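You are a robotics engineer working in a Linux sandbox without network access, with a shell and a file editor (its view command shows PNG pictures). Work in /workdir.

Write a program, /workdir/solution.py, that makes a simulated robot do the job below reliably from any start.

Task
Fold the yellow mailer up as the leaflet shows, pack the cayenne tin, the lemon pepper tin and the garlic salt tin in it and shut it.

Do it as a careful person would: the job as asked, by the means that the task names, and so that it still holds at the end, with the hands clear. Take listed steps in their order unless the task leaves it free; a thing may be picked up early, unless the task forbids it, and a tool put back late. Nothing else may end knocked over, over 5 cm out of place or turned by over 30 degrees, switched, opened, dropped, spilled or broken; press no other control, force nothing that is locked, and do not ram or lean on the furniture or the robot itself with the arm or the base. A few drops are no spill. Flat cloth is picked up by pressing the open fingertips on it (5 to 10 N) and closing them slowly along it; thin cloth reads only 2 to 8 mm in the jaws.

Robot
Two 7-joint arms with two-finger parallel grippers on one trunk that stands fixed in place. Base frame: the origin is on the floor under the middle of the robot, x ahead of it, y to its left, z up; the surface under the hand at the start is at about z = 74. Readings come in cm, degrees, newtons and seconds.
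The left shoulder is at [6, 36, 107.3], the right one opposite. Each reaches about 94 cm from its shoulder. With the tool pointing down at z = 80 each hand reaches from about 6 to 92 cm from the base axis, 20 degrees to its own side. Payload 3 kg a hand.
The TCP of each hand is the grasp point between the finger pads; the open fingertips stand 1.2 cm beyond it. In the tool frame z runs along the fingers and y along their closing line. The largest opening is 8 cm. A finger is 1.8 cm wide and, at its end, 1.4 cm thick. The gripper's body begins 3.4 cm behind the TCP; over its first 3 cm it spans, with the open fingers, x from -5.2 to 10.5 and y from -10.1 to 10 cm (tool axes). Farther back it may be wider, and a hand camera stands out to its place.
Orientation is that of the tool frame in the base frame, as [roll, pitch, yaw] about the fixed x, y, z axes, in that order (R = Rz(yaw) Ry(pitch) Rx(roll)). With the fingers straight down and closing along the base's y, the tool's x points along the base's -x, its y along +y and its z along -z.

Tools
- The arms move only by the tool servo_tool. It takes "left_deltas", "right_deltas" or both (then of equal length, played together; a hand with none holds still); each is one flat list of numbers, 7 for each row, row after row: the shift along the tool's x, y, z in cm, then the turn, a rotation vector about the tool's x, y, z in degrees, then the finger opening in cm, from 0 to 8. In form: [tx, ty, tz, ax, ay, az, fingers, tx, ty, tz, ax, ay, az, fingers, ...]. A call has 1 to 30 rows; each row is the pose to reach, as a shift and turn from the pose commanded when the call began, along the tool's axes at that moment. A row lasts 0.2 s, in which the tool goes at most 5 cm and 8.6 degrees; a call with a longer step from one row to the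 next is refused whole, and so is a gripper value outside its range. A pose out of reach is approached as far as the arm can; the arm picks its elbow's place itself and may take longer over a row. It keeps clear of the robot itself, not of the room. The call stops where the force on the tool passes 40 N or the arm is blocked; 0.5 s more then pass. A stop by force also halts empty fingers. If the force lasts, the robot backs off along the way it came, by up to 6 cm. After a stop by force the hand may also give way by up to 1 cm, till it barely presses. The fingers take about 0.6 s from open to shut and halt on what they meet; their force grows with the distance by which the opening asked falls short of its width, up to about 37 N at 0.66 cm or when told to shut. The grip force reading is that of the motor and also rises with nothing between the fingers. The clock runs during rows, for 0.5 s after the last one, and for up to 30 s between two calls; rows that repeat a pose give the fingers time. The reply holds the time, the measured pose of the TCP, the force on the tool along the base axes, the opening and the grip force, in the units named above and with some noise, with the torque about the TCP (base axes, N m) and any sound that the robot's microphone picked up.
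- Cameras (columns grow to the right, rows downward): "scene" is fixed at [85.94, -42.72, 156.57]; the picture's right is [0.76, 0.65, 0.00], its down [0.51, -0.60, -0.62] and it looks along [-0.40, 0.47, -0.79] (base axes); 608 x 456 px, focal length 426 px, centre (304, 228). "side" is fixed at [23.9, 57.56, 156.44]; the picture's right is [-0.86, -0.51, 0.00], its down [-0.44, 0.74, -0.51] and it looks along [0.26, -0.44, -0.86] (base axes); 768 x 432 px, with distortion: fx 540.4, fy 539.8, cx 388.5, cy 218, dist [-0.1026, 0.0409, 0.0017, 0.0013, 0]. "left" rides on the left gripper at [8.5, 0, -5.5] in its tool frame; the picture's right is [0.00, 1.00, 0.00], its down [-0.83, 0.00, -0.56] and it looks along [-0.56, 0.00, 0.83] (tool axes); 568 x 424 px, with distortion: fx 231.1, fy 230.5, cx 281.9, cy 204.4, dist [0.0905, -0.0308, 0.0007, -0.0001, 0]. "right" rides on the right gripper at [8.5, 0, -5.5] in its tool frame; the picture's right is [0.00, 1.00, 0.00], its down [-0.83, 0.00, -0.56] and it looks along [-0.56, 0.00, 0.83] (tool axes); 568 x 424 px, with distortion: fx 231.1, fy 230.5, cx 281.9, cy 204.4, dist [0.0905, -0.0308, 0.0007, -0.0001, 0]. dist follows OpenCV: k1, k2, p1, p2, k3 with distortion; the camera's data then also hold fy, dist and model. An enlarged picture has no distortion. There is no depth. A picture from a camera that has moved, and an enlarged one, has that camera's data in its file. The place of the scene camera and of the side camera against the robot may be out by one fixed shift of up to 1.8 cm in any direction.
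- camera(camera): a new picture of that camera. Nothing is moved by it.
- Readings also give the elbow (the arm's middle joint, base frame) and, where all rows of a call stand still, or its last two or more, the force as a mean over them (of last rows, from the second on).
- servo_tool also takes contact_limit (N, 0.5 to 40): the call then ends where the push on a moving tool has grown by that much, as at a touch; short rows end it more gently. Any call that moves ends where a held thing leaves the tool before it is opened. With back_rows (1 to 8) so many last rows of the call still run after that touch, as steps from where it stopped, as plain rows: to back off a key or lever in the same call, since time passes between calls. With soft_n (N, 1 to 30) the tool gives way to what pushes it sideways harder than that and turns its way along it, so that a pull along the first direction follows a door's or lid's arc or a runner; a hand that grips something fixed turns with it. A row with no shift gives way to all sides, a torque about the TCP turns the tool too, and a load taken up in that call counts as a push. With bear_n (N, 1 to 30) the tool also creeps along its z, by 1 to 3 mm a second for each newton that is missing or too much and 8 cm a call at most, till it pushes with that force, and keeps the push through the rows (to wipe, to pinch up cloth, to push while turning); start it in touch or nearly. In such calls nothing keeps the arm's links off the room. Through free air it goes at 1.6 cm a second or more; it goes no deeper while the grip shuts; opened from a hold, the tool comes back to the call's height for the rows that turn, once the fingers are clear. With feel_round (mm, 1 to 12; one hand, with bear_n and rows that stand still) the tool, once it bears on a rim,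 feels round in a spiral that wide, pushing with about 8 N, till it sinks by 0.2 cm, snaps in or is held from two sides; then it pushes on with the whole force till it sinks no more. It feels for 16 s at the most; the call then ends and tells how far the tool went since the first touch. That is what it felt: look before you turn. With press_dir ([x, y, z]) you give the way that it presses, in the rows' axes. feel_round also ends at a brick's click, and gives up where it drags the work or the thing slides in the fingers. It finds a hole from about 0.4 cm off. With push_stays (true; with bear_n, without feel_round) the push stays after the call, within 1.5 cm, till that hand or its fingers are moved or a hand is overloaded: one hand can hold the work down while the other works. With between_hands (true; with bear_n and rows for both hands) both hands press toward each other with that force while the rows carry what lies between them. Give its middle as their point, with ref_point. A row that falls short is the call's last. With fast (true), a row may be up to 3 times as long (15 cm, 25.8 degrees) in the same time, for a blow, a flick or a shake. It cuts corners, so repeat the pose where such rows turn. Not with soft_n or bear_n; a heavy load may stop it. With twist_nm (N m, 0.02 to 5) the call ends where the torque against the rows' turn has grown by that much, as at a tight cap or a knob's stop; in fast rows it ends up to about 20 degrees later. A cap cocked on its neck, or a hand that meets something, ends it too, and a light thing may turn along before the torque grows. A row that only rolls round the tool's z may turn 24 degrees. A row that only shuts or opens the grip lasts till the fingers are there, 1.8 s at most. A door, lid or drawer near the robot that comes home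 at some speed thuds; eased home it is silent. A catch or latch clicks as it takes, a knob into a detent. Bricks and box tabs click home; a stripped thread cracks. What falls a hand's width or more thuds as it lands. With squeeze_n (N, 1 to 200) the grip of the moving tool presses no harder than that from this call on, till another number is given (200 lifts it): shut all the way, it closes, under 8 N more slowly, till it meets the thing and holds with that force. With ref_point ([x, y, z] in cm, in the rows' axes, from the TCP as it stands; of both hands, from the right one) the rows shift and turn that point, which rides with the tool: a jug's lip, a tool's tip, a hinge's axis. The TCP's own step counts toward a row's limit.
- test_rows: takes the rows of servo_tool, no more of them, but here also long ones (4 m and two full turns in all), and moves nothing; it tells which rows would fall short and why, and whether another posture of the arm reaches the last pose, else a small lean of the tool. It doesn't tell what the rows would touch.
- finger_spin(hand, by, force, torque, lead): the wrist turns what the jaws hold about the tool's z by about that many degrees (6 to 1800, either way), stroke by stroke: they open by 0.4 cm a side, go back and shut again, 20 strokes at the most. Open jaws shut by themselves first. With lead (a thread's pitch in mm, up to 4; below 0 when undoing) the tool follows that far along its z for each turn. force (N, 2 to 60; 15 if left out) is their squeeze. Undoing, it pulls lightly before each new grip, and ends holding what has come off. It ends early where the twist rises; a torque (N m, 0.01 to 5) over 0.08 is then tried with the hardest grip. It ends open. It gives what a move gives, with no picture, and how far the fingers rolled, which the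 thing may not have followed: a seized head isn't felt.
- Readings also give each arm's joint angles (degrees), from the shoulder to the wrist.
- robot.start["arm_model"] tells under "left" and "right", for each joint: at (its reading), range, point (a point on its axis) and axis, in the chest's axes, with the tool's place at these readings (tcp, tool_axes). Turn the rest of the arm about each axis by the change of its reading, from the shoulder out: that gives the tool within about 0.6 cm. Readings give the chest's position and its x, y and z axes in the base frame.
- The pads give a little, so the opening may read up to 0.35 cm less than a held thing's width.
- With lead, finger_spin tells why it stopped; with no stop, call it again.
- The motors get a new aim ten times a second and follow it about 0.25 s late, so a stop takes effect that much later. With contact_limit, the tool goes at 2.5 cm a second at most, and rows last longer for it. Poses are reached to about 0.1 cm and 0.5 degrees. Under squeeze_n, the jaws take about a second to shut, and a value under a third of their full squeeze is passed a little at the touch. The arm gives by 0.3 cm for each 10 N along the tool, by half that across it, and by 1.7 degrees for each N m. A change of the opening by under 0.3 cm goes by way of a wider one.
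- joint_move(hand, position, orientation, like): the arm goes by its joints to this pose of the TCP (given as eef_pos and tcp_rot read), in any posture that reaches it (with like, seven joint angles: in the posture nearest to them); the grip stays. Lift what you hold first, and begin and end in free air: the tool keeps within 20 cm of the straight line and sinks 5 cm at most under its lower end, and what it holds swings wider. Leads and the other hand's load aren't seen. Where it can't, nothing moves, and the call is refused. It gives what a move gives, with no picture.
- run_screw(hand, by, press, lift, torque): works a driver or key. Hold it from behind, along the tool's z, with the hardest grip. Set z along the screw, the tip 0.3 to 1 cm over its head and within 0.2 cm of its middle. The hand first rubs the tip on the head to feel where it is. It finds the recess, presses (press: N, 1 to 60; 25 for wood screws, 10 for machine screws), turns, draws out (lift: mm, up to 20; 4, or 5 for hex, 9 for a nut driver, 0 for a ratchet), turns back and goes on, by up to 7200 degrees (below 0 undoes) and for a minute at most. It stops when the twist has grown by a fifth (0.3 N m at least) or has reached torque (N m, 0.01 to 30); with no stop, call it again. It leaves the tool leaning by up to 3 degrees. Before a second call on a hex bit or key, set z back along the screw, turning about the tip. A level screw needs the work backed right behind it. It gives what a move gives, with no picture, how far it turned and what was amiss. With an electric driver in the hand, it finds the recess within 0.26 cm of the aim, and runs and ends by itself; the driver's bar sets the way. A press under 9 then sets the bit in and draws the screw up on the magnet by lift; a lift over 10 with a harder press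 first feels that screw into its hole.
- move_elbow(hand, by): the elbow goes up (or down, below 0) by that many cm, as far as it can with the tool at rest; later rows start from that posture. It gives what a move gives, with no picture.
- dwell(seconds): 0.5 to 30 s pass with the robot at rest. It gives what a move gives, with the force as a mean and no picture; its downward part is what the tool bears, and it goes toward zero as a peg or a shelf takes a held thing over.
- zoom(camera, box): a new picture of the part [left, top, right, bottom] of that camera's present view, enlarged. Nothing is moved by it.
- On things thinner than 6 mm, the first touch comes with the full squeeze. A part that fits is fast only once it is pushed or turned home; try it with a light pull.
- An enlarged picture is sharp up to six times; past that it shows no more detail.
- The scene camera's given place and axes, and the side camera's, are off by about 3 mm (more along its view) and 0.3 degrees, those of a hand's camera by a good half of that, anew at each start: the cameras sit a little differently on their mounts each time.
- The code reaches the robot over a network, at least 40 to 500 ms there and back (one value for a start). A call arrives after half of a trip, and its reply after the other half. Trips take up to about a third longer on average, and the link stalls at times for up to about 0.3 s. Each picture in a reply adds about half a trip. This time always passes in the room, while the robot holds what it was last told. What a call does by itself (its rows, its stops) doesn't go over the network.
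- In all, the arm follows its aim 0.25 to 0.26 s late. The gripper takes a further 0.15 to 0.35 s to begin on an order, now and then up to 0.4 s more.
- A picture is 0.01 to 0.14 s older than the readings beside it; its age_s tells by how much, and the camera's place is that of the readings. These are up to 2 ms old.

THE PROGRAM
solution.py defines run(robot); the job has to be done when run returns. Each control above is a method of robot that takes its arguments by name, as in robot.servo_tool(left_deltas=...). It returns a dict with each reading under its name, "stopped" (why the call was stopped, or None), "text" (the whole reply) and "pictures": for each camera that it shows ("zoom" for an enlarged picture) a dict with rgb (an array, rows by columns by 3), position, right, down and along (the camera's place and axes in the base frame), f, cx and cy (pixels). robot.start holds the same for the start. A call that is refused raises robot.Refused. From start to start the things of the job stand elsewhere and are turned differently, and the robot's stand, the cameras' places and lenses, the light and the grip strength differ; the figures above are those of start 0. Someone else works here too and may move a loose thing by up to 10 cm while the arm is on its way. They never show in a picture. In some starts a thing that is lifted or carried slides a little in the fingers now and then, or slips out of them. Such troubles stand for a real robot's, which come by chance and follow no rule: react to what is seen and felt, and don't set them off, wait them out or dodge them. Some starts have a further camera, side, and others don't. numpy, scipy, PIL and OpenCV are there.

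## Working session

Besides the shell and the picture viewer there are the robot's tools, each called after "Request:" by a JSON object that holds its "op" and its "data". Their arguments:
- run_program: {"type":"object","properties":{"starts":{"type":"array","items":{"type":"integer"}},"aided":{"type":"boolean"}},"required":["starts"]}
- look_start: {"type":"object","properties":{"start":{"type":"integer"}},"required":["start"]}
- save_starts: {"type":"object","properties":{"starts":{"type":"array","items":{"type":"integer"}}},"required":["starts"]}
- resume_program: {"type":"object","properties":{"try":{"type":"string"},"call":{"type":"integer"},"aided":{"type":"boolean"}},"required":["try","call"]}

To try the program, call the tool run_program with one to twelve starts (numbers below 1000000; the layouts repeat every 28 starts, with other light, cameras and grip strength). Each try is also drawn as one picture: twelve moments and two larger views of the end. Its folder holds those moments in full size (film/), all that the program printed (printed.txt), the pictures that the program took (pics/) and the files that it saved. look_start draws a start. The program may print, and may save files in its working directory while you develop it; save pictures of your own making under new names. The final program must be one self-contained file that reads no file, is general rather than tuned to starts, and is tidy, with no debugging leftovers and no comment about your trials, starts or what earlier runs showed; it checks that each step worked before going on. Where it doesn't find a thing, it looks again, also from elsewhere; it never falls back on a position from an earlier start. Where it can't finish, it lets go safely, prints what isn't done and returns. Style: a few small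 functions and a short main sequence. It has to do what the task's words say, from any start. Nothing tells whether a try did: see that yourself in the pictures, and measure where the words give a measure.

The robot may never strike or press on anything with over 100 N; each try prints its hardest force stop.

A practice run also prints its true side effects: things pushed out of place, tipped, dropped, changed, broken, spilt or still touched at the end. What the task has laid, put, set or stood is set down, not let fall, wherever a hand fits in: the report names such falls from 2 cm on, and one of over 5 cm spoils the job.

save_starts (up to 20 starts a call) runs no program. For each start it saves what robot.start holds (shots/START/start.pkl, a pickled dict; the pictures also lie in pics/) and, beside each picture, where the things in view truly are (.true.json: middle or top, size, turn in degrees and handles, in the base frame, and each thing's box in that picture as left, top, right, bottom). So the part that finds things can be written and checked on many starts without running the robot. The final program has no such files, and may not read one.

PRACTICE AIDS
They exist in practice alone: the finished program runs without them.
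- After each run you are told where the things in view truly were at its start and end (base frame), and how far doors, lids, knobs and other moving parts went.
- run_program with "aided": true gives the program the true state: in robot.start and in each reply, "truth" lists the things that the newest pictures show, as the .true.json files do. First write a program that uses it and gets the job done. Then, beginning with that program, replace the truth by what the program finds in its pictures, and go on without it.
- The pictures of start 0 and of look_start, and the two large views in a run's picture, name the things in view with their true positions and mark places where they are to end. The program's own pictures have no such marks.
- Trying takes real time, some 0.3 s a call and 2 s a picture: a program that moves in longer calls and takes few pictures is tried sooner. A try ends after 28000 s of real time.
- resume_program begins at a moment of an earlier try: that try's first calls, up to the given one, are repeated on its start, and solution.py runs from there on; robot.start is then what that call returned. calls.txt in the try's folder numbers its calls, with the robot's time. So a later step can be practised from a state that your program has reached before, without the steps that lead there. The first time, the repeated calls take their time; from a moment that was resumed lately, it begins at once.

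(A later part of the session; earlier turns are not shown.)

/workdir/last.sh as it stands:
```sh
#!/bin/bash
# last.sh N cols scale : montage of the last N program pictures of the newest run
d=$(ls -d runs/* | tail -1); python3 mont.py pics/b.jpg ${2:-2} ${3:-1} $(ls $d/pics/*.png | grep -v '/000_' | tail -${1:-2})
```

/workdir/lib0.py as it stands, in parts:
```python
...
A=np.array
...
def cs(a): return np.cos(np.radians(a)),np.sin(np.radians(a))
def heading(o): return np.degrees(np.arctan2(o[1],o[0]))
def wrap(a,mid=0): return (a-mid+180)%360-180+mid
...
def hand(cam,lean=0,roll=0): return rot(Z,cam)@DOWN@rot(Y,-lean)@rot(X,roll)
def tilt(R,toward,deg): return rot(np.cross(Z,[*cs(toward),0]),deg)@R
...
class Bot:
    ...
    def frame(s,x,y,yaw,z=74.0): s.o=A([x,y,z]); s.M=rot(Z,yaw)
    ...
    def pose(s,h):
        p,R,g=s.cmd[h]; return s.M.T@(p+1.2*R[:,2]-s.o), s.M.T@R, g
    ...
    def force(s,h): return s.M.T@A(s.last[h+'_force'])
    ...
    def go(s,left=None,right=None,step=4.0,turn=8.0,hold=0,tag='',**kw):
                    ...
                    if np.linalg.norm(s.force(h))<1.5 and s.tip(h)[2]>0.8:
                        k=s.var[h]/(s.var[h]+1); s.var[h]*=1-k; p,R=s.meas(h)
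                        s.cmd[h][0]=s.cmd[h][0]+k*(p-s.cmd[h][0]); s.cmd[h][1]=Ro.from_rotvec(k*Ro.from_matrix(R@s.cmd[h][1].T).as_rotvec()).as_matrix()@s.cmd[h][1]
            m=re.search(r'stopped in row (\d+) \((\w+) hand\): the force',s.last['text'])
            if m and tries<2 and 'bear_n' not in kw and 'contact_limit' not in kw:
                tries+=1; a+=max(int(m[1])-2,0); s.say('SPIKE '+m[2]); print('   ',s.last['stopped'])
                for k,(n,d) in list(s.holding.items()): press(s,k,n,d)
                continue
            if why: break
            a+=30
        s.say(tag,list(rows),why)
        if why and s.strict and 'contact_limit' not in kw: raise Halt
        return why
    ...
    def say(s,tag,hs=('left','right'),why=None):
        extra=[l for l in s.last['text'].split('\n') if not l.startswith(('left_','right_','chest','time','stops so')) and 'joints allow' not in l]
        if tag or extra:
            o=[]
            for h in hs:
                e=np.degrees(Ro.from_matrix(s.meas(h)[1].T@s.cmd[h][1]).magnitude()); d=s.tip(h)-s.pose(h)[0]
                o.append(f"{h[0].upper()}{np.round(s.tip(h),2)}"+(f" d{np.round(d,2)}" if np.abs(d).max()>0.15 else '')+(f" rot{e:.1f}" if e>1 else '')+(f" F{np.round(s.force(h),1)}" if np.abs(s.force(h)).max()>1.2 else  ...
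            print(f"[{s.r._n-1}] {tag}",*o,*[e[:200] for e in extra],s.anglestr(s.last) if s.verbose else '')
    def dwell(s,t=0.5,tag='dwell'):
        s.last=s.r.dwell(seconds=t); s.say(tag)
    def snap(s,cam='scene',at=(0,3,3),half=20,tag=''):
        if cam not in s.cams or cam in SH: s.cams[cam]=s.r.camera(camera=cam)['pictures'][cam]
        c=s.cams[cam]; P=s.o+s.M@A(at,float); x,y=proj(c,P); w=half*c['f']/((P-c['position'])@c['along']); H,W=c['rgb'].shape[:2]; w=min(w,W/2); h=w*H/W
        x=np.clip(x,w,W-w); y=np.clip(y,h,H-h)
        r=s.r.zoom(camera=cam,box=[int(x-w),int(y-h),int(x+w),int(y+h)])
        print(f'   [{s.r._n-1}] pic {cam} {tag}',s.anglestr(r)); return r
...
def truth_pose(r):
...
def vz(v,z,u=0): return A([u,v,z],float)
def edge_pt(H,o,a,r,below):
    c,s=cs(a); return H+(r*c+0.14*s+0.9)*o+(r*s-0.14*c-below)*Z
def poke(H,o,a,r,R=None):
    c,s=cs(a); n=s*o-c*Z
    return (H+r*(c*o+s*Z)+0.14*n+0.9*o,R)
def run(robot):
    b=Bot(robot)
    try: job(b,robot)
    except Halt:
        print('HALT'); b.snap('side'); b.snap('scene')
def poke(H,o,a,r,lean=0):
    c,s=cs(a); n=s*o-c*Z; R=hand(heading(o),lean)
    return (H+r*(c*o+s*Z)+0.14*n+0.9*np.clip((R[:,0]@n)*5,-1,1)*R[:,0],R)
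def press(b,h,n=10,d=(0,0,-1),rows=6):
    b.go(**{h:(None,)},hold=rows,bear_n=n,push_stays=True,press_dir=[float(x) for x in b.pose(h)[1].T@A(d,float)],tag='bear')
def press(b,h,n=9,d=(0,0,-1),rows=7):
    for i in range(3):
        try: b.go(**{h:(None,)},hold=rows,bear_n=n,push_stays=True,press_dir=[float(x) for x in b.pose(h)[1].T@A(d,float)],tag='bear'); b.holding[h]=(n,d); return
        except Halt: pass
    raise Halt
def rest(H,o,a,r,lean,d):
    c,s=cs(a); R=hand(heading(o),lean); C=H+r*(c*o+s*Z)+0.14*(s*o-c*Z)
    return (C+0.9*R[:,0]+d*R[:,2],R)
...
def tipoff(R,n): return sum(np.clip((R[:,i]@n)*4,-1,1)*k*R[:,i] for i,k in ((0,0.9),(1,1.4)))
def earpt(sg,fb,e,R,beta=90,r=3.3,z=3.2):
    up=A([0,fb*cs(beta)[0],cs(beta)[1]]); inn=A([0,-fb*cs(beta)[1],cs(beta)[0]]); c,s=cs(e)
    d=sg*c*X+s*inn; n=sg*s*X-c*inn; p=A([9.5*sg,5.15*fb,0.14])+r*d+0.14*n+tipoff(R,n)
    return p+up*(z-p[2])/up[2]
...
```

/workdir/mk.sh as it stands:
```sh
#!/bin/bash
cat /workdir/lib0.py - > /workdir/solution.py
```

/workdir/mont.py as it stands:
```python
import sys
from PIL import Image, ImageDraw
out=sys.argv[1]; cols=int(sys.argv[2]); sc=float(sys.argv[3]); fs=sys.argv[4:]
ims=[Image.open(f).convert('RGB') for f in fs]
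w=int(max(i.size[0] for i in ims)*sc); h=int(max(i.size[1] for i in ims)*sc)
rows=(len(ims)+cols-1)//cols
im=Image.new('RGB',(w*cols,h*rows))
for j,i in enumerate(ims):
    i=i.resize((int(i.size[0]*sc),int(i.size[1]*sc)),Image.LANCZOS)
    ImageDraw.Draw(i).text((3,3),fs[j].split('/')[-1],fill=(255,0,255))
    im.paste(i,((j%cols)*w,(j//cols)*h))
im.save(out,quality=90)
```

Request:
{"op": "run_program", "data": {"starts": [14], "aided": true}}

```text
start 14: the program ran to its end; ended at 106 s after 40 calls; force stops 0; side effects: fry mailer front is still touched; picture: runs/056_start14/film.png
truly, at the start (base frame, cm): yellow mailer middle [52.2, 21.9, 74.1], turned -23.0 degrees; cayenne tin middle [47.2, -18.7, 75.6], turned -105.0 degrees; yellow mailer inside top [52.4, 22.3, 74.3], turned -23.0 degrees; lemon pepper tin middle [55.3, -21.3, 75.6], turned -110.0 degrees; garlic salt tin middle [63.4, -24.0, 75.6], turned -104.0 degrees; yellow mailer back wall middle [55.3, 29.4, 74.1], turned to -0.0 degrees (shut 90.0, open 0.0); yellow mailer right back ear middle [66.1, 24.7, 74.1], turned to 0.0 degrees (shut 90.0, open 0.0); yellow mailer right lid wing middle [68.4, 32.6, 74.1], turned to 0.0 degrees (shut 90.0, open 0.0); yellow mailer lid middle [58.4, 36.7, 74.1], turned to -0.0 degrees (shut 90.0, open 0.0); yellow mailer right outer wall middle [64.0, 17.0, 74.1], turned to -0.0 degrees (shut 90.0, open 0.0); yellow mailer right wall top middle [67.0, 15.7, 74.1], turned to -0.0 degrees (shut 90.0, open 0.0); yellow mailer tuck flap middle [61.3, 43.7, 74.1], turned to -0.0 degrees (shut 90.0, open 0.0); yellow mailer right inner wall middle [70.0, 14.5, 74.1], turned to -0.0 degrees (shut 90.0, open 0.0); yellow mailer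 left back ear middle [44.4, 33.8, 74.1], turned to 0.0 degrees (shut 90.0, open 0.0); yellow mailer left lid wing middle [48.4, 40.9, 74.1], turned to 0.0 degrees (shut 90.0, open 0.0); yellow mailer front wall middle [49.1, 14.5, 74.1], turned to 0.0 degrees (shut 90.0, open 0.0)
truly, at the end (base frame, cm): yellow mailer middle [49.9, 24.0, 74.3], turned -90.0 degrees; cayenne tin middle [47.2, -18.7, 75.6], turned -105.0 degrees; yellow mailer inside top [50.3, 24.0, 74.4], turned -90.0 degrees; lemon pepper tin middle [55.3, -21.3, 75.6], turned -110.0 degrees; garlic salt tin middle [63.4, -24.0, 75.6], turned -104.0 degrees; yellow mailer right front ear middle [44.7, 12.3, 77.3], turned to 0.1 degrees (shut 90.0, open 0.0); yellow mailer front wall middle [44.7, 24.0, 77.4], turned to 87.8 degrees (shut 90.0, open 0.0); yellow mailer right outer wall middle [49.9, 11.2, 74.3], turned to 0.4 degrees (shut 90.0, open 0.0); yellow mailer right wall top middle [49.9, 8.0, 74.3], turned to -0.0 degrees (shut 90.0, open 0.0); yellow mailer right back ear middle [55.9, 12.3, 76.8], turned to -6.2 degrees (shut 90.0, open 0.0); yellow mailer back wall middle [55.7, 24.0, 77.1], turned to 79.7 degrees (shut 90.0, open 0.0); yellow mailer left inner wall middle [49.9, 43.3, 74.4], turned to 0.1 degrees (shut 90.0, open 0.0); yellow mailer right inner wall middle [49.9, 4.8, 74.4], turned to -0.0 degrees (shut 90.0, open 0.0); yellow mailer left wall top middle [49.9, 40.1, 74.4], turned to 0.1 degrees (shut 90.0, open 0.0); yellow mailer right lid wing middle [59.7, 13.2, 83.6], turned to -0.0 degrees (shut 90.0, open 0.0); yellow mailer left front ear middle [47.0, 33.6, 77.3], turned to 89.1 degrees (shut 90.0, open 0.0)
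truly, parts that move: yellow mailer back wall turns from 90 (shut) to 0 (open) degrees: -0 at the start, -0 to 144.3 on the way, 79.7 at the end; yellow mailer right back ear turns from 90 (shut) to 0 (open) degrees: 0 at the start, -21.9 to 0 on the way, -6.2 at the end; yellow mailer right lid wing turns from 90 (shut) to 0 (open) degrees: 0 at the start, 0 to 0 on the way, -0 at the end; yellow mailer lid turns from 90 (shut) to 0 (open) degrees: -0 at the start, -56.6 to 29.1 on the way, -28.6 at the end; yellow mailer right outer wall turns from 90 (shut) to 0 (open) degrees: -0 at the start, -0 to 0.9 on the way, 0.4 at the end; yellow mailer right wall top turns from 90 (shut) to 0 (open) degrees: -0 at the start, -0 to -0 on the way, -0 at the end; yellow mailer tuck flap turns from 90 (shut) to 0 (open) degrees: -0 at the start, -0.5 to 7.8 on the way, -0.4 at the end; yellow mailer right inner wall turns from 90 (shut) to 0 (open) degrees: -0 at the start, -0 to -0 on the way, -0 at the end
[3] bear R[-1.   -1.98  0.65] F[-0.2 -4.1 13.5] M=52.3,22.0,-22.7
[11] arc L[-0.09 23.66 10.73] d[-0.09  0.33  0.21] F[-0.4  6.   2.1] M=52.2,22.0,-22.6 bw=8 l=29 tf=8
[14] poke L[-0.09  3.13 17.11] F[-0.   1.4 -0.2] M=52.3,22.0,-22.7 bw=82 l=24 tf=3
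[15] down L[-0.12 10.86  4.16] bw=56 l=17 tf=1
[16] 146 L[0.12 1.94 3.26] d[0.12 0.75 0.55] F[-1.3 15.1 11.3] M=52.2,21.7,-23.3 bw=137 fw=1 l=-43 lbe=-4 rbe=-4 tf=0
[17] more 138 L[0.13 1.81 3.1 ] d[0.13 0.69 0.59] F[-2.4 13.6 13.4] bw=140 l=-48 lbe=-10 rbe=-10
[18] more 140 L[0.14 1.69 2.96] d[0.14 0.64 0.62] F[-1.8 11.1 14.5] bw=142 l=-52 lbe=-14 rbe=-14
[19] more 143 L[0.15 1.58 2.83] d[0.15 0.59 0.68] F[-1.3 10.6 15.8] M=52.2,21.7,-23.2 bw=143 l=-55 lbe=-18 rbe=-18
[20] dwell L[0.16 1.54 2.78] d[0.16 0.55 0.63] F[-1.9  9.6 16.4] R[-0.98 -2.18  0.65] d[ 0.02 -0.2   0.  ] F[-1.  -8.7 12.8] M=52.2,21.7,-23.1 bw=144 l=-57 lbe=-22 rbe=-22
[21] away L[ 0.05 24.01 24.04] F[-1.5  0.5 -0.5] M=52.3,21.8,-23.3 bw=81 l=-28 lbe=-9 rbe=-9
[22] off R[ -0.98 -14.1    9.32] d[ 0.01 -0.02 -0.17] M=52.2,21.8,-23.3
[23] over L[ 0.02 13.9  16.5 ] M=52.2,21.8,-23.4
[25] tip L[ 0.07 24.03  4.25] F[0.4 0.6 1.6] M=52.9,23.3,-23.3 tilt43 bw=73 lbe=-6 rbe=-6
[26] in R[ 6.44 -5.85  8.51] M=52.9,23.3,-23.2 tilt43
[27] shut R[ 6.43 -5.81  8.62] F[0.3 0.1 2.4] g0.28 M=52.5,22.2,-23.8 tilt33 bw=69 fw=23 l=-29 rbe=-4 row=1
[28] let go L[ 0.13 29.96 22.05] M=52.4,22.2,-23.8 tilt33 fw=24
[29] 98 R[ 6.5  -4.55  3.8 ] F[0.1 0.5 2.2] g0.28 M=52.4,22.0,-23.4 tilt1 bw=70 fw=96 rbe=-6
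[30] 90 R[ 6.49 -5.08  3.81] F[-0.2  0.2  1.6] g0.28 M=52.4,21.9,-23.5 tilt1 fw=88
[31] carried R[ 6.4  -5.26  3.93] F[-0.4  0.4  2.1] g0.27 M=49.9,24.1,-89.8 tilt2 bw=71 fw=87
   [32] pic scene  M=49.9,24.1,-89.7 tilt2
[33] at L[-12.49  -7.7    3.3 ] M=50.0,24.1,-90.2 tilt2 fw=88 row=0
[34] ear L[-7.84 -1.68  3.21] F[-1.4  1.7  1.2] M=49.8,24.1,-89.3 tilt1 bw=72 fw=89 lfe=162 low=1
[35] off L[-17.05   0.16   3.09] M=49.9,24.1,-89.7 tilt2 fw=88 lfe=89
[36] at L[-13.21   9.13   3.15] M=49.9,24.1,-90.0 tilt2 llwg=-1
[37] ear L[-9.08  3.03  3.34] d[-1.73  0.46  0.14] rot1.6 F[-36.   12.8   2. ] M=49.8,22.7,-92.2 tilt1 bw=93 fw=93 lbe=96 llwg=-2 low=0
[38] off L[-17.08   0.08   3.06] F[1.7 0.4 0.5] M=49.9,24.1,-90.0 tilt2 bw=80 fw=88 lbe=53
   [40] pic scene  M=49.9,24.0,-90.1 tilt2
```

```bash
cd /workdir; ./last.sh 2 2 1
```

```text
(no output)
```

View /workdir/pics/b.jpg

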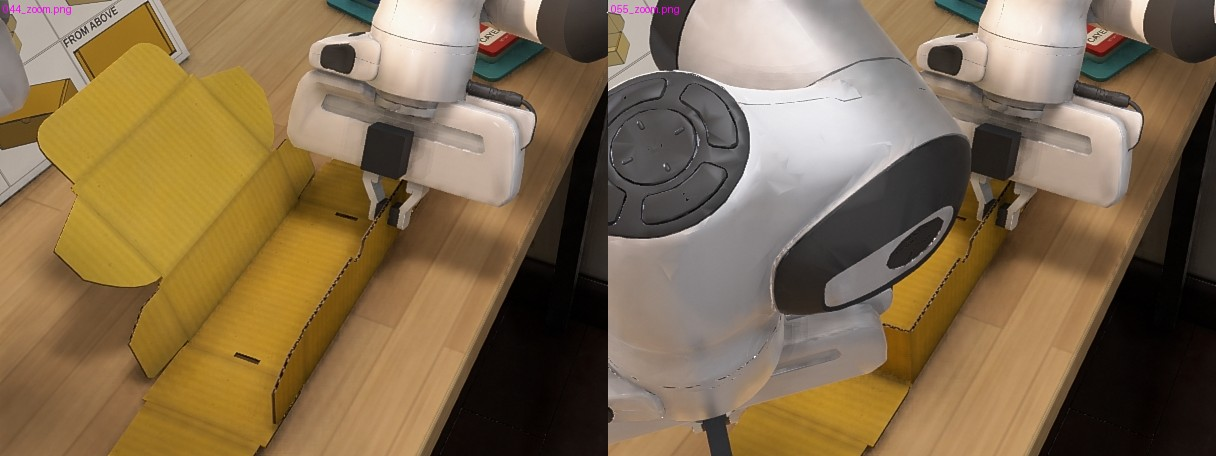

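```bash
cd /workdir; cat >> lib0.py <<'E'
def ears(b,sg,hold=8,which=(-1,1)):
    h='left' if sg<0 else 'right'; G=lambda w,**k: b.go(**{h:w},**k); R=hand(-90+45*sg,20)
    for fb,beta,emax in ((-1,90,132),(1,84,150)):
        if fb not in which: continue
        E=lambda e: earpt(sg,fb,e,R,beta,r=3.3 if fb<0 else np.interp(e,[50,110],[4.0,2.9]),z=3.2 if fb<0 else np.interp(e,[30,90],[3.2,2.6]))
        s0=E(0)+fb*(2 if fb>0 else 0.8)*Y
        G([(s0+sg*4*X+(8*Z if fb<0 else 0),R,0),(s0+sg*4*X,),(s0,)],tag='at')
        if fb>0:
            for a0,a1 in ((0,60),(70,80),(90,100)): G([(E(e),) for e in range(a0,a1+1,10)],step=1,tag='e%d'%a1)
        G([(E(e),) for e in np.linspace(0 if fb<0 else 110,emax,14 if fb<0 else 5)],step=1,hold=hold,tag='ear')
        G([(E(e),) for e in range(emax,60,-20)]+[(A([17*sg,0,3.2]),)],step=1,tag='off')
def sidelift(b,sg,amax=21):
    h='left' if sg<0 else 'right'; G=lambda w,**k: b.go(**{h:w},**k); o=sg*X; H=9.82*o+0.14*Z; L=12.33
    G([(A([24*sg,0,5]),hand(heading(o)),4),(A([24*sg,0,0.7]),)]); G((A([23.5*sg,0,0.03]),),step=0.25)
    p=b.pose(h)[0]
    for i in range(14):
        p=p-0.08*o; G((p,),hold=1)
        if b.force(h)@o>3.5: break
    b.say('pre',[h]); a0=0
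    for a in (amax*0.4,amax*0.75,amax):
        G([(p+edge_pt(H,o,x,L-0.0014*x*x,0.1)-edge_pt(H,o,0,L,0.1),) for x in np.linspace(a0,a,4)[1:]],tag='arc %d'%a); a0=a
    b.dwell(2)
    G([(b.pose(h)[0]+2.5*o,),(A([24*sg,0,1]),)],step=1,tag='off')
E
./mk.sh <<'E'
def job(b,robot):
    b.frame(*truth_pose(robot.start)); b.cmd['right'][2]=0; b.cmd['left'][2]=0
    press(b,'right',8); b.frame(*truth_pose(b.last))
    ears(b,-1,which=(1,))
    sidelift(b,-1)
    b.snap('scene',(-12,0,4),18)
E
```

```text
(no output)
```

Request:
{"op": "resume_program", "data": {"try": "056_start14", "call": 35, "aided": true}}

```text
start 14: the program ran to its end; ended at 130 s after 25 calls; force stops 0; side effects: fry mailer front is still touched; picture: runs/057_start14/film.png
truly, at the start (base frame, cm): yellow mailer middle [52.2, 21.9, 74.1], turned -23.0 degrees; cayenne tin middle [47.2, -18.7, 75.6], turned -105.0 degrees; yellow mailer inside top [52.4, 22.3, 74.3], turned -23.0 degrees; lemon pepper tin middle [55.3, -21.3, 75.6], turned -110.0 degrees; garlic salt tin middle [63.4, -24.0, 75.6], turned -104.0 degrees; yellow mailer back wall middle [55.3, 29.4, 74.1], turned to -0.0 degrees (shut 90.0, open 0.0); yellow mailer right back ear middle [66.1, 24.7, 74.1], turned to 0.0 degrees (shut 90.0, open 0.0); yellow mailer right lid wing middle [68.4, 32.6, 74.1], turned to 0.0 degrees (shut 90.0, open 0.0); yellow mailer lid middle [58.4, 36.7, 74.1], turned to -0.0 degrees (shut 90.0, open 0.0); yellow mailer right outer wall middle [64.0, 17.0, 74.1], turned to -0.0 degrees (shut 90.0, open 0.0); yellow mailer right wall top middle [67.0, 15.7, 74.1], turned to -0.0 degrees (shut 90.0, open 0.0); yellow mailer tuck flap middle [61.3, 43.7, 74.1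], turned to -0.0 degrees (shut 90.0, open 0.0); yellow mailer right inner wall middle [70.0, 14.5, 74.1], turned to -0.0 degrees (shut 90.0, open 0.0); yellow mailer left back ear middle [44.4, 33.8, 74.1], turned to 0.0 degrees (shut 90.0, open 0.0); yellow mailer left lid wing middle [48.4, 40.9, 74.1], turned to 0.0 degrees (shut 90.0, open 0.0); yellow mailer front wall middle [49.1, 14.5, 74.1], turned to 0.0 degrees (shut 90.0, open 0.0)
truly, at the end (base frame, cm): yellow mailer middle [50.0, 24.1, 74.2], turned -90.0 degrees; cayenne tin middle [47.2, -18.7, 75.6], turned -105.0 degrees; yellow mailer inside top [50.4, 24.1, 74.3], turned -90.0 degrees; lemon pepper tin middle [55.3, -21.3, 75.6], turned -110.0 degrees; garlic salt tin middle [63.4, -24.0, 75.6], turned -104.0 degrees; yellow mailer right front ear middle [44.8, 12.4, 77.0], turned to 0.0 degrees (shut 90.0, open 0.0); yellow mailer left inner wall middle [49.9, 43.4, 74.2], turned to -1.3 degrees (shut 90.0, open 0.0); yellow mailer front wall middle [44.8, 24.1, 77.1], turned to 89.3 degrees (shut 90.0, open 0.0); yellow mailer left wall top middle [49.9, 40.2, 74.2], turned to 0.5 degrees (shut 90.0, open 0.0); yellow mailer right outer wall middle [50.0, 11.3, 74.2], turned to 0.4 degrees (shut 90.0, open 0.0); yellow mailer left outer wall middle [49.9, 36.9, 74.2], turned to 0.5 degrees (shut 90.0, open 0.0); yellow mailer right wall top middle [50.0, 8.1, 74.2], turned to -0.0 degrees (shut 90.0, open 0.0); yellow mailer right back ear middle [56.3, 12.4, 76.7], turned to -6.9 degrees (shut 90.0, open 0.0); yellow mailer back wall middle [56.1, 24.2, 77.0], turned to 71.4 degrees (shut 90.0, open 0.0); yellow mailer right inner wall middle [50.0, 4.9, 74.2], turned to -0.0 degrees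 (shut 90.0, open 0.0); yellow mailer left back ear middle [53.9, 34.1, 77.5], turned to 77.1 degrees (shut 90.0, open 0.0)
truly, parts that move: yellow mailer back wall turns from 90 (shut) to 0 (open) degrees: -0 at the start, -0 to 144.7 on the way, 71.4 at the end; yellow mailer right back ear turns from 90 (shut) to 0 (open) degrees: 0 at the start, -23.1 to 0 on the way, -6.9 at the end; yellow mailer right lid wing turns from 90 (shut) to 0 (open) degrees: 0 at the start, 0 to 0 on the way, -0 at the end; yellow mailer lid turns from 90 (shut) to 0 (open) degrees: -0 at the start, -57.1 to 30.2 on the way, -29.4 at the end; yellow mailer right outer wall turns from 90 (shut) to 0 (open) degrees: -0 at the start, -0 to 0.9 on the way, 0.4 at the end; yellow mailer right wall top turns from 90 (shut) to 0 (open) degrees: -0 at the start, -0 to -0 on the way, -0 at the end; yellow mailer tuck flap turns from 90 (shut) to 0 (open) degrees: -0 at the start, -0.6 to 7.9 on the way, -0.6 at the end; yellow mailer right inner wall turns from 90 (shut) to 0 (open) degrees: -0 at the start, -0 to -0 on the way, -0 at the end
[1] bear R[ 6.48 -5.14  3.64] F[ 2.8 -3.1 10. ] g0.29 M=49.9,24.2,-90.0 bw=73 fw=90 lbe=-7 lfe=88 rbe=-7
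[2] at L[-14.04   9.07   3.19] M=49.9,24.2,-89.8 llwg=-2
[3] e60 L[-13.15   2.71   2.9 ] F[-1.   1.9 -1. ] M=49.8,24.2,-88.9 lbe=51
[4] e80 L[-11.79   2.45   2.77] F[-1.6  0.1  0.6] M=49.9,24.2,-89.7 lbe=78
[5] e100 L[-10.7    2.68   2.6 ] F[-0.8 -0.7  1.6] M=49.9,24.1,-89.8 bw=89 lbe=98
[6] ear L[-6.64  2.16  2.66] M=50.0,24.1,-90.3 bw=76 fw=89 l=-29 lbe=141
[7] off L[-16.93   0.06   3.16] M=50.0,24.1,-89.8 bw=71 fw=90 lbe=77
[18] pre L[-22.86  -0.01   0.09] F[-4.5  1.1 -0.2] 
[19] arc 8 L[-22.69   0.03   1.88] F[-4.3  0.7  0.5] M=50.0,24.0,-90.0 liw=4 low=4 lwt=4
[20] arc 15 L[-22.17   0.07   3.34] d[-0.15  0.07  0.05] F[-4.9  0.5  1.2] liw=11 lwt=11
[21] arc 21 L[-21.59  -0.01   4.35] d[-0.16 -0.01  0.11] F[-4.5  0.8  2. ] liw=15 lwt=17
[22] dwell L[-21.44  -0.04   4.25] R[ 6.53 -5.13  3.64] F[ 1.4 -0.2  6.8] g0.29 M=50.0,24.1,-89.8 fw=89 liw=-1 low=0 lwt=0
[23] off L[-23.98   0.04   0.96] 
   [25] pic scene
```

```bash
cd /workdir; cat >> lib0.py <<'E'
def side(b,sg):
    h,k=('left','right') if sg<0 else ('right','left'); G=lambda w,**kw: b.go(**{h:w},**kw); K=lambda w,**kw: b.go(**{k:w},**kw)
    o=sg*X; H=9.82*o+0.14*Z-2.0*Y; p0=b.pose(k)[0]; up=5
    G([(A([27*sg,-2.5,6]),hand(heading(o),30),0)])
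    K((p0+vz(10.3*(1-cs(29)[0]),up),),step=1,tag='raised')
    G([(A([25*sg,-2,1.4]),),(A([22.3*sg,-2,1.4]),)],step=1,tag='under')
    K((p0+0.2*Z,),step=0.6,tag='lowered'); press(b,k,9)
    G([rest(H,o,a,r,l,d) for a,r,l,d in ((16,12.3,32,1.8),(22,12.25,40,2.1),(30,12.2,47,2.2),(45,12.2,48,2.2))],step=1,tag='rest')
    G([poke(H,o,a,11,45) for a in (45,55,68)],step=1,tag='poke')
    def strad(P,n,rho,g,tw=1):
        R=tilt(hand(heading(o)-sg*tw*wrap(sg*(heading(o)+90))),heading(o),rho); c=cs(rho)[0]*o-cs(rho)[1]*Z
        if g==0: return (P+tipoff(R,n),R,0)
        return (P+(g/2+0.7+0.7*np.clip(4*(c@n),-1,1))*c,R,g)
    c,s=cs(70); n=s*o-c*Z; P=H+10.8*(c*o+s*Z)+0.14*n+1.0*Y
    G([strad(P,n,l,0,t) for t,l in ((0.33,40),(0.66,35),(1,30))],tag='turned')
    G([strad(P,n,30,g) for g in (1.5,3,4.5,6)],step=0.4,tag='opened')
    def hem(f,r=4.1):
        c,s=cs(f); n=c*o+s*Z; a=cs(f/2)
        return 9.82*o+6.06*Z+0.68*(-a[1]*o+a[0]*Z)+r*(-s*o+c*Z)+0.14*n,n
    G([strad(*hem(f),30,6) for f in (-10,0,20,40)],step=1,tag='hem40')
    G([strad(*hem(f),l,5.6) for f,l in ((60,30),(75,28),(90,25))],step=1,tag='hem90')
    b.snap('scene',(9*sg,0,4),14)
    for f in (105,120,135,148,160,170):
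        P,n=hem(f); rho=(180-f)*0.28; g=(10.0-P@o)/cs(rho)[0]; G(strad(P,n,rho,g),step=0.4,hold=2,tag='hem%d'%f)
    G((9.5*o+2*Z,tilt(hand(-90),0,0),0),step=0.3,hold=6,tag='shut')
    G((None,None,4),hold=3,tag='open'); G((9.5*o+9*Z,),step=1,tag='up')
E
./mk.sh <<'E'
def job(b,robot):
    b.frame(*truth_pose(robot.start)); b.cmd['right'][2]=0; b.cmd['left'][2]=0
    side(b,-1)
    b.go(left=((-25,0,14),)); b.snap('scene',(-6,0,4),15)
E
```

```text
(no output)
```

Request:
{"op": "resume_program", "data": {"try": "057_start14", "call": 42, "aided": true}}

```text
start 14: the program ran to its end; ended at 143 s after 21 calls; force stops 0; side effects: fry mailer front is still touched; fry mailer left side is still touched; fry mailer left inner is still touched; picture: runs/058_start14/film.png
truly, at the start (base frame, cm): yellow mailer middle [52.2, 21.9, 74.1], turned -23.0 degrees; cayenne tin middle [47.2, -18.7, 75.6], turned -105.0 degrees; yellow mailer inside top [52.4, 22.3, 74.3], turned -23.0 degrees; lemon pepper tin middle [55.3, -21.3, 75.6], turned -110.0 degrees; garlic salt tin middle [63.4, -24.0, 75.6], turned -104.0 degrees; yellow mailer back wall middle [55.3, 29.4, 74.1], turned to -0.0 degrees (shut 90.0, open 0.0); yellow mailer right back ear middle [66.1, 24.7, 74.1], turned to 0.0 degrees (shut 90.0, open 0.0); yellow mailer right lid wing middle [68.4, 32.6, 74.1], turned to 0.0 degrees (shut 90.0, open 0.0); yellow mailer lid middle [58.4, 36.7, 74.1], turned to -0.0 degrees (shut 90.0, open 0.0); yellow mailer right outer wall middle [64.0, 17.0, 74.1], turned to -0.0 degrees (shut 90.0, open 0.0); yellow mailer right wall top middle [67.0, 15.7, 74.1], turned to -0.0 degrees (shut 90.0, open 0.0); yellow mailer tuck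 flap middle [61.3, 43.7, 74.1], turned to -0.0 degrees (shut 90.0, open 0.0); yellow mailer right inner wall middle [70.0, 14.5, 74.1], turned to -0.0 degrees (shut 90.0, open 0.0); yellow mailer left back ear middle [44.4, 33.8, 74.1], turned to 0.0 degrees (shut 90.0, open 0.0); yellow mailer left lid wing middle [48.4, 40.9, 74.1], turned to 0.0 degrees (shut 90.0, open 0.0); yellow mailer front wall middle [49.1, 14.5, 74.1], turned to 0.0 degrees (shut 90.0, open 0.0)
truly, at the end (base frame, cm): yellow mailer middle [50.0, 24.1, 74.1], turned -90.0 degrees; cayenne tin middle [47.2, -18.7, 75.6], turned -105.0 degrees; yellow mailer inside top [50.4, 24.1, 74.3], turned -90.0 degrees; lemon pepper tin middle [55.3, -21.3, 75.6], turned -110.0 degrees; garlic salt tin middle [63.4, -24.0, 75.6], turned -104.0 degrees; yellow mailer left inner wall middle [50.1, 32.3, 77.9], turned to 107.5 degrees (shut 90.0, open 0.0); yellow mailer left outer wall middle [50.1, 34.0, 77.1], turned to 89.2 degrees (shut 90.0, open 0.0); yellow mailer left wall top middle [50.1, 33.8, 80.3], turned to 48.5 degrees (shut 90.0, open 0.0); yellow mailer left front ear middle [47.1, 33.6, 77.0], turned to 89.4 degrees (shut 90.0, open 0.0); yellow mailer left back ear middle [53.9, 33.6, 77.5], turned to 89.1 degrees (shut 90.0, open 0.0); yellow mailer right front ear middle [44.8, 12.4, 77.0], turned to 0.0 degrees (shut 90.0, open 0.0); yellow mailer front wall middle [44.9, 24.1, 77.1], turned to 89.2 degrees (shut 90.0, open 0.0); yellow mailer right outer wall middle [50.0, 11.3, 74.2], turned to 0.4 degrees (shut 90.0, open 0.0); yellow mailer back wall middle [56.1, 24.1, 77.0], turned to 71.8 degrees (shut 90.0, open 0.0); yellow mailer left lid wing middle [60.8, 34.9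, 83.1], turned to -1.4 degrees (shut 90.0, open 0.0); yellow mailer right back ear middle [56.3, 12.4, 76.7], turned to -6.8 degrees (shut 90.0, open 0.0)
truly, parts that move: yellow mailer back wall turns from 90 (shut) to 0 (open) degrees: -0 at the start, -0 to 93.4 on the way, 71.8 at the end; yellow mailer right back ear turns from 90 (shut) to 0 (open) degrees: 0 at the start, -6.8 to 0 on the way, -6.8 at the end; yellow mailer right lid wing turns from 90 (shut) to 0 (open) degrees: 0 at the start, 0 to 0 on the way, -0 at the end; yellow mailer lid turns from 90 (shut) to 0 (open) degrees: -0 at the start, -29.9 to -0 on the way, -29.9 at the end; yellow mailer right outer wall turns from 90 (shut) to 0 (open) degrees: -0 at the start, -0 to 0.4 on the way, 0.4 at the end; yellow mailer right wall top turns from 90 (shut) to 0 (open) degrees: -0 at the start, -0 to -0 on the way, -0 at the end; yellow mailer tuck flap turns from 90 (shut) to 0 (open) degrees: -0 at the start, -0 to -0 on the way, -0 at the end; yellow mailer right inner wall turns from 90 (shut) to 0 (open) degrees: -0 at the start, -0 to -0 on the way, -0 at the end
[2] raised R[ 6.6  -4.02  8.35] g0.29 M=50.6,24.0,-90.0 tilt27 bw=71 fw=63 lbe=77 lfe=88 rbe=-6
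[3] under L[-22.36  -2.03   1.36] M=50.6,24.1,-90.0 tilt27
[4] lowered R[ 6.52 -5.17  3.78] F[0.7 1.3 1.9] g0.29 M=50.1,24.1,-90.3 tilt1 bw=72 fw=88 liw=3 low=7 lwt=4 rbe=-7
[5] bear R[ 6.48 -5.13  3.67] F[ 2.  -1.1  8.5] g0.29 M=50.1,24.1,-90.2 fw=89
[6] rest L[-17.43  -2.08   6.62] M=50.1,24.0,-90.5 liw=7 llwg=-1 low=39 lwt=10
[7] poke L[-14.73  -2.04   9.76] M=50.0,24.1,-90.2 lbe=78 liw=6 low=61
[8] turned L[-14.83  -0.99   9.56] M=50.1,24.1,-90.2 lbe=79 liw=4 low=64 lwt=8
[9] opened L[-17.41  -0.98   8.16] M=50.0,24.1,-90.0 lbe=80 low=66
[10] hem40 L[-10.95  -0.01   7.78] F[-1.   1.3  1.9] lbe=91 lfe=90 liw=14 low=90 lwt=23
[11] hem90 L[-7.78  0.03  5.6 ] F[-0.7  0.5  3.1] M=50.1,24.1,-90.2 lbe=97 liw=23 lwt=62
   [13] pic scene  
[14] hem105 L[-7.7  -0.03  4.75] F[ 0.5 -0.3  3. ] M=50.0,24.1,-90.2 lbe=96 lfe=89 liw=33 low=89 lwt=69
[15] hem120 L[-7.86  0.02  3.84] F[-1.6  0.5  1.7] lbe=92 liw=57 low=88 lwt=63
[16] hem135 L[-8.07  0.    3.13] F[-0.1  0.8  1.9] M=50.0,24.1,-90.0 liw=76 low=89 lwt=59
[17] hem148 L[-8.43  0.01  2.54] F[-0.3 -2.1  2.9] g3.26 M=50.1,24.1,-90.3 lbe=89 liw=94 low=88 lwt=53
[18] hem160 L[-8.72  0.03  2.51] F[ 2.2 -1.1  3.4] g2.5 q[ 15  21  -8 145  33  16 -24] stopped in row 4 (left hand): the held thing left the tool; the commanded pose is now the measured one M=50.0,24.1,-90.2 liw=107 low=89 lwt=49
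HALT
   [20] pic side  
   [21] pic scene
```

```bash
cd /workdir; ./last.sh 3 2 1
```

```text
(no output)
```

View /workdir/pics/b.jpg

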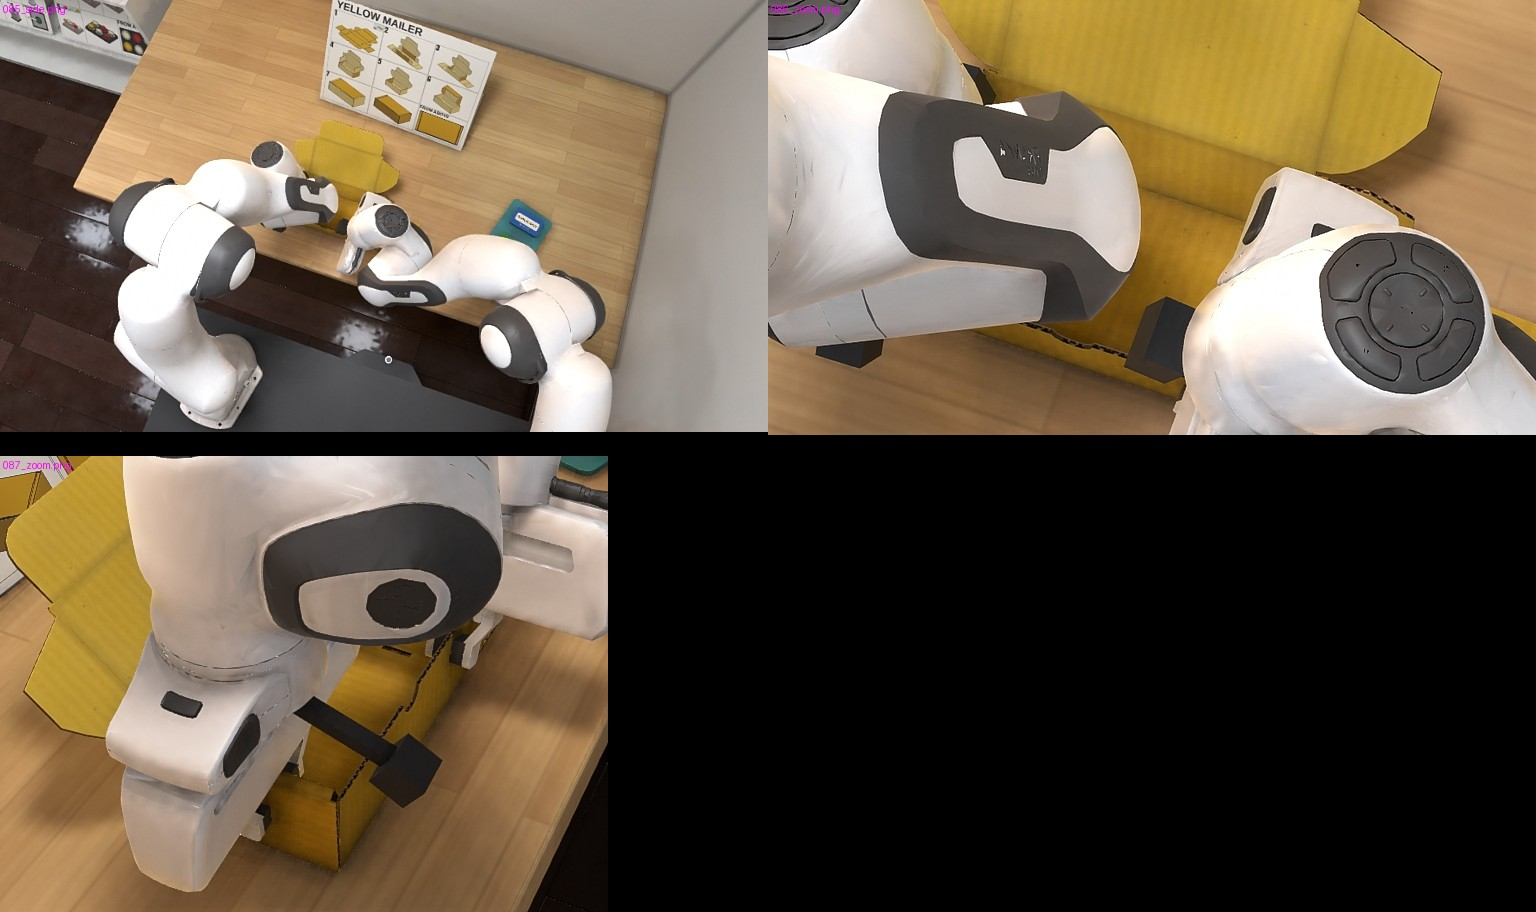

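```bash
cd /workdir; python3 - <<'E'
s=open('lib0.py').read()
s=s.replace("            if why: break\n            a+=30","            m=re.search(r'stopped in row (\\d+) \\((\\w+) hand\\): the held',s.last['text'])\n            if m and tries<4:\n                tries+=1; a+=max(int(m[1])-2,0); s.say('LEFT '+m[2]); continue\n            if why: break\n            a+=30")
s=s.replace("        print('HALT'); b.snap('side'); b.snap('scene')","        print('HALT'); b.snap('scene')")
open('lib0.py','w').write(s)
j=open('runs/058_start14/solution.py').read(); j=j[j.index('def job'):]
open('solution.py','w').write(s+j)
E
```

```text
(no output)
```

Request:
{"op": "resume_program", "data": {"try": "057_start14", "call": 42, "aided": true}}

```text
start 14: the program ran to its end; ended at 152 s after 24 calls; force stops 0; side effects: fry mailer front is still touched; picture: runs/059_start14/film.png
truly, at the start (base frame, cm): yellow mailer middle [52.2, 21.9, 74.1], turned -23.0 degrees; cayenne tin middle [47.2, -18.7, 75.6], turned -105.0 degrees; yellow mailer inside top [52.4, 22.3, 74.3], turned -23.0 degrees; lemon pepper tin middle [55.3, -21.3, 75.6], turned -110.0 degrees; garlic salt tin middle [63.4, -24.0, 75.6], turned -104.0 degrees; yellow mailer back wall middle [55.3, 29.4, 74.1], turned to -0.0 degrees (shut 90.0, open 0.0); yellow mailer right back ear middle [66.1, 24.7, 74.1], turned to 0.0 degrees (shut 90.0, open 0.0); yellow mailer right lid wing middle [68.4, 32.6, 74.1], turned to 0.0 degrees (shut 90.0, open 0.0); yellow mailer lid middle [58.4, 36.7, 74.1], turned to -0.0 degrees (shut 90.0, open 0.0); yellow mailer right outer wall middle [64.0, 17.0, 74.1], turned to -0.0 degrees (shut 90.0, open 0.0); yellow mailer right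 wall top middle [67.0, 15.7, 74.1], turned to -0.0 degrees (shut 90.0, open 0.0); yellow mailer tuck flap middle [61.3, 43.7, 74.1], turned to -0.0 degrees (shut 90.0, open 0.0); yellow mailer right inner wall middle [70.0, 14.5, 74.1], turned to -0.0 degrees (shut 90.0, open 0.0); yellow mailer left back ear middle [44.4, 33.8, 74.1], turned to 0.0 degrees (shut 90.0, open 0.0); yellow mailer left lid wing middle [48.4, 40.9, 74.1], turned to 0.0 degrees (shut 90.0, open 0.0); yellow mailer front wall middle [49.1, 14.5, 74.1], turned to 0.0 degrees (shut 90.0, open 0.0)
truly, at the end (base frame, cm): yellow mailer middle [50.0, 24.2, 74.2], turned -90.0 degrees; cayenne tin middle [47.2, -18.7, 75.6], turned -105.0 degrees; yellow mailer inside top [50.4, 24.2, 74.3], turned -90.0 degrees; lemon pepper tin middle [55.3, -21.3, 75.6], turned -110.0 degrees; garlic salt tin middle [63.4, -24.0, 75.6], turned -104.0 degrees; yellow mailer right front ear middle [44.9, 12.5, 77.0], turned to 0.0 degrees (shut 90.0, open 0.0); yellow mailer front wall middle [44.8, 24.2, 77.1], turned to 89.0 degrees (shut 90.0, open 0.0); yellow mailer right outer wall middle [50.1, 11.4, 74.2], turned to 0.3 degrees (shut 90.0, open 0.0); yellow mailer right wall top middle [50.1, 8.1, 74.2], turned to -0.0 degrees (shut 90.0, open 0.0); yellow mailer right back ear middle [56.3, 12.5, 76.7], turned to -6.8 degrees (shut 90.0, open 0.0); yellow mailer back wall middle [56.1, 24.3, 77.0], turned to 72.6 degrees (shut 90.0, open 0.0); yellow mailer left wall top middle [50.0, 37.8, 79.1], turned to 35.4 degrees (shut 90.0, open 0.0); yellow mailer left inner wall middle [50.0, 35.1, 80.6], turned to 69.4 degrees (shut 90.0, open 0.0); yellow mailer left front ear middle [47.1, 33.8, 77.0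], turned to 88.2 degrees (shut 90.0, open 0.0); yellow mailer right lid wing middle [60.6, 13.4, 83.2], turned to -0.0 degrees (shut 90.0, open 0.0); yellow mailer lid middle [60.6, 24.3, 83.2], turned to -29.6 degrees (shut 90.0, open 0.0)
truly, parts that move: yellow mailer back wall turns from 90 (shut) to 0 (open) degrees: -0 at the start, -0 to 72.6 on the way, 72.6 at the end; yellow mailer right back ear turns from 90 (shut) to 0 (open) degrees: 0 at the start, -6.8 to 0 on the way, -6.8 at the end; yellow mailer right lid wing turns from 90 (shut) to 0 (open) degrees: 0 at the start, 0 to 0 on the way, -0 at the end; yellow mailer lid turns from 90 (shut) to 0 (open) degrees: -0 at the start, -29.9 to -0 on the way, -29.6 at the end; yellow mailer right outer wall turns from 90 (shut) to 0 (open) degrees: -0 at the start, -0 to 0.4 on the way, 0.3 at the end; yellow mailer right wall top turns from 90 (shut) to 0 (open) degrees: -0 at the start, -0 to -0 on the way, -0 at the end; yellow mailer tuck flap turns from 90 (shut) to 0 (open) degrees: -0 at the start, -0 to -0 on the way, -0 at the end; yellow mailer right inner wall turns from 90 (shut) to 0 (open) degrees: -0 at the start, -0 to -0 on the way, -0 at the end
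[2] raised R[ 6.6  -4.03  8.39] g0.29 M=50.6,24.0,-89.8 tilt27 bw=71 fw=62 lbe=77 lfe=88 rbe=-6
[3] under L[-22.34  -1.98   1.29] M=50.5,24.0,-89.7 tilt27 fw=63
[4] lowered R[ 6.56 -5.17  3.73] F[1.2 0.4 1.3] g0.29 M=50.0,24.0,-90.3 fw=89 liw=3 low=7 lwt=4 rbe=-7
[5] bear R[ 6.51 -5.17  3.66] F[ 2.5 -1.7  8.3] g0.29 M=50.0,24.1,-90.3 liw=4
[6] rest L[-17.4   -2.09   6.7 ] M=50.1,24.1,-90.3 liw=10 llwg=-2 low=36 lwt=18
[7] poke L[-14.76  -2.06   9.75] M=50.1,24.1,-90.2 llwg=-1 low=56
[8] turned L[-14.79  -1.     9.54] liw=8 low=60 lwt=15
[9] opened L[-17.49  -1.01   8.16] lbe=78 liw=7 low=61 lwt=14
[10] hem40 L[-11.04   0.01   7.8 ] d[-0.17  0.01  0.07] F[-1.7  0.6  0.2] lbe=91 lfe=90 liw=13 low=90 lwt=23
[11] hem90 L[-7.81  0.03  5.59] F[-0.1 -0.2  1.8] bw=72 lbe=98 liw=22 lwt=63
   [13] pic scene  
[14] hem105 L[-7.75 -0.02  4.65] F[-0.6  0.7  2.6] bw=71 lbe=93 lfe=89 liw=36 low=88 lwt=69
[15] hem120 L[-7.87 -0.02  3.81] F[-1.5 -0.4  0.8] bw=72 lbe=90 liw=58 lwt=63
[16] hem135 L[-8.04 -0.02  3.17] F[-0.2  0.7  1.6] M=50.1,24.1,-90.5 lbe=93 liw=76 low=90 lwt=58
[17] hem148 L[-8.39  0.03  2.65] F[ 1.  -0.3  2.7] M=50.1,24.1,-90.3 lbe=90 liw=94 low=89 lwt=54
[18] hem160 L[-8.72  0.02  2.47] d[0.09 0.02 0.21] F[ 3.3 -1.8  6.5] g2.52 M=50.1,24.1,-90.2 lbe=89 liw=106 lwt=50
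[19] hem170 L[-8.98  0.05  2.37] d[0.17 0.05 0.31] F[ 3.2 -1.9  9.3] g1.96 M=50.1,24.1,-90.3 liw=114 low=90
[20] shut L[-9.53  0.04  2.24] d[-0.03  0.04  0.24] F[-1.1 -0.9  8.1] g0.88 lbe=90 lfe=90 liw=124 lwt=55
[21] open L[-9.38  0.07  2.37] d[0.12 0.07 0.37] F[3.6 1.2 2.6] M=50.1,24.2,-90.0 lbe=89 lfe=89 liw=115 lwt=40
[22] up L[-9.43 -0.01  8.95] M=50.0,24.2,-89.7 bw=73 lbe=78 lfe=88 liw=69 low=52 lwt=35
   [24] pic scene  M=50.0,24.2,-89.8 l=-30
```

```bash
cd /workdir; python3 - <<'E'
s=open('lib0.py').read()
a=s.index("    G((9.5*o+2*Z,tilt(hand(-90),0,0),0)")
s=s[:a]+'''    G((9.5*o+2.2*Z,hand(-90),0),step=0.3,hold=6,tag='shut',squeeze_n=8)
    for z in (1.8,1.5,1.2,0.9,0.6):
        G((9.5*o+z*Z,),hold=2,tag='palm')
        if b.force(h)[2]>26: break
    G((9.5*o+2.0*Z,),step=0.4,squeeze_n=200)
    G((None,None,4),hold=3,tag='open'); G((9.5*o+9*Z,),step=1,tag='up')
def nudge(b,sg):
    h='left' if sg<0 else 'right'; G=lambda w,**kw: b.go(**{h:w},**kw)
    G([(A([19*sg,5,8]),hand(90-90*sg,50),0),(A([19*sg,14,7.5]),),(A([12.5*sg,14,7.5]),)])
    G([(A([12.5*sg,11.5,9.4]),),(A([12.5*sg,9.6,10.2]),)],step=0.8,tag='nudge')
    G([(A([12.5*sg,12.5,8.7]),),(A([19*sg,12.5,8.7]),)],step=1,tag='nudged')
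'''
open('lib0.py','w').write(s)
E
./mk.sh <<'E'
def job(b,robot):
    b.frame(*truth_pose(robot.start)); b.cmd['right'][2]=0; b.cmd['left'][2]=0
    nudge(b,-1)
    side(b,-1)
    b.go(left=((-25,0,14),)); b.snap('scene',(-6,0,4),15)
E
```

```text
(no output)
```

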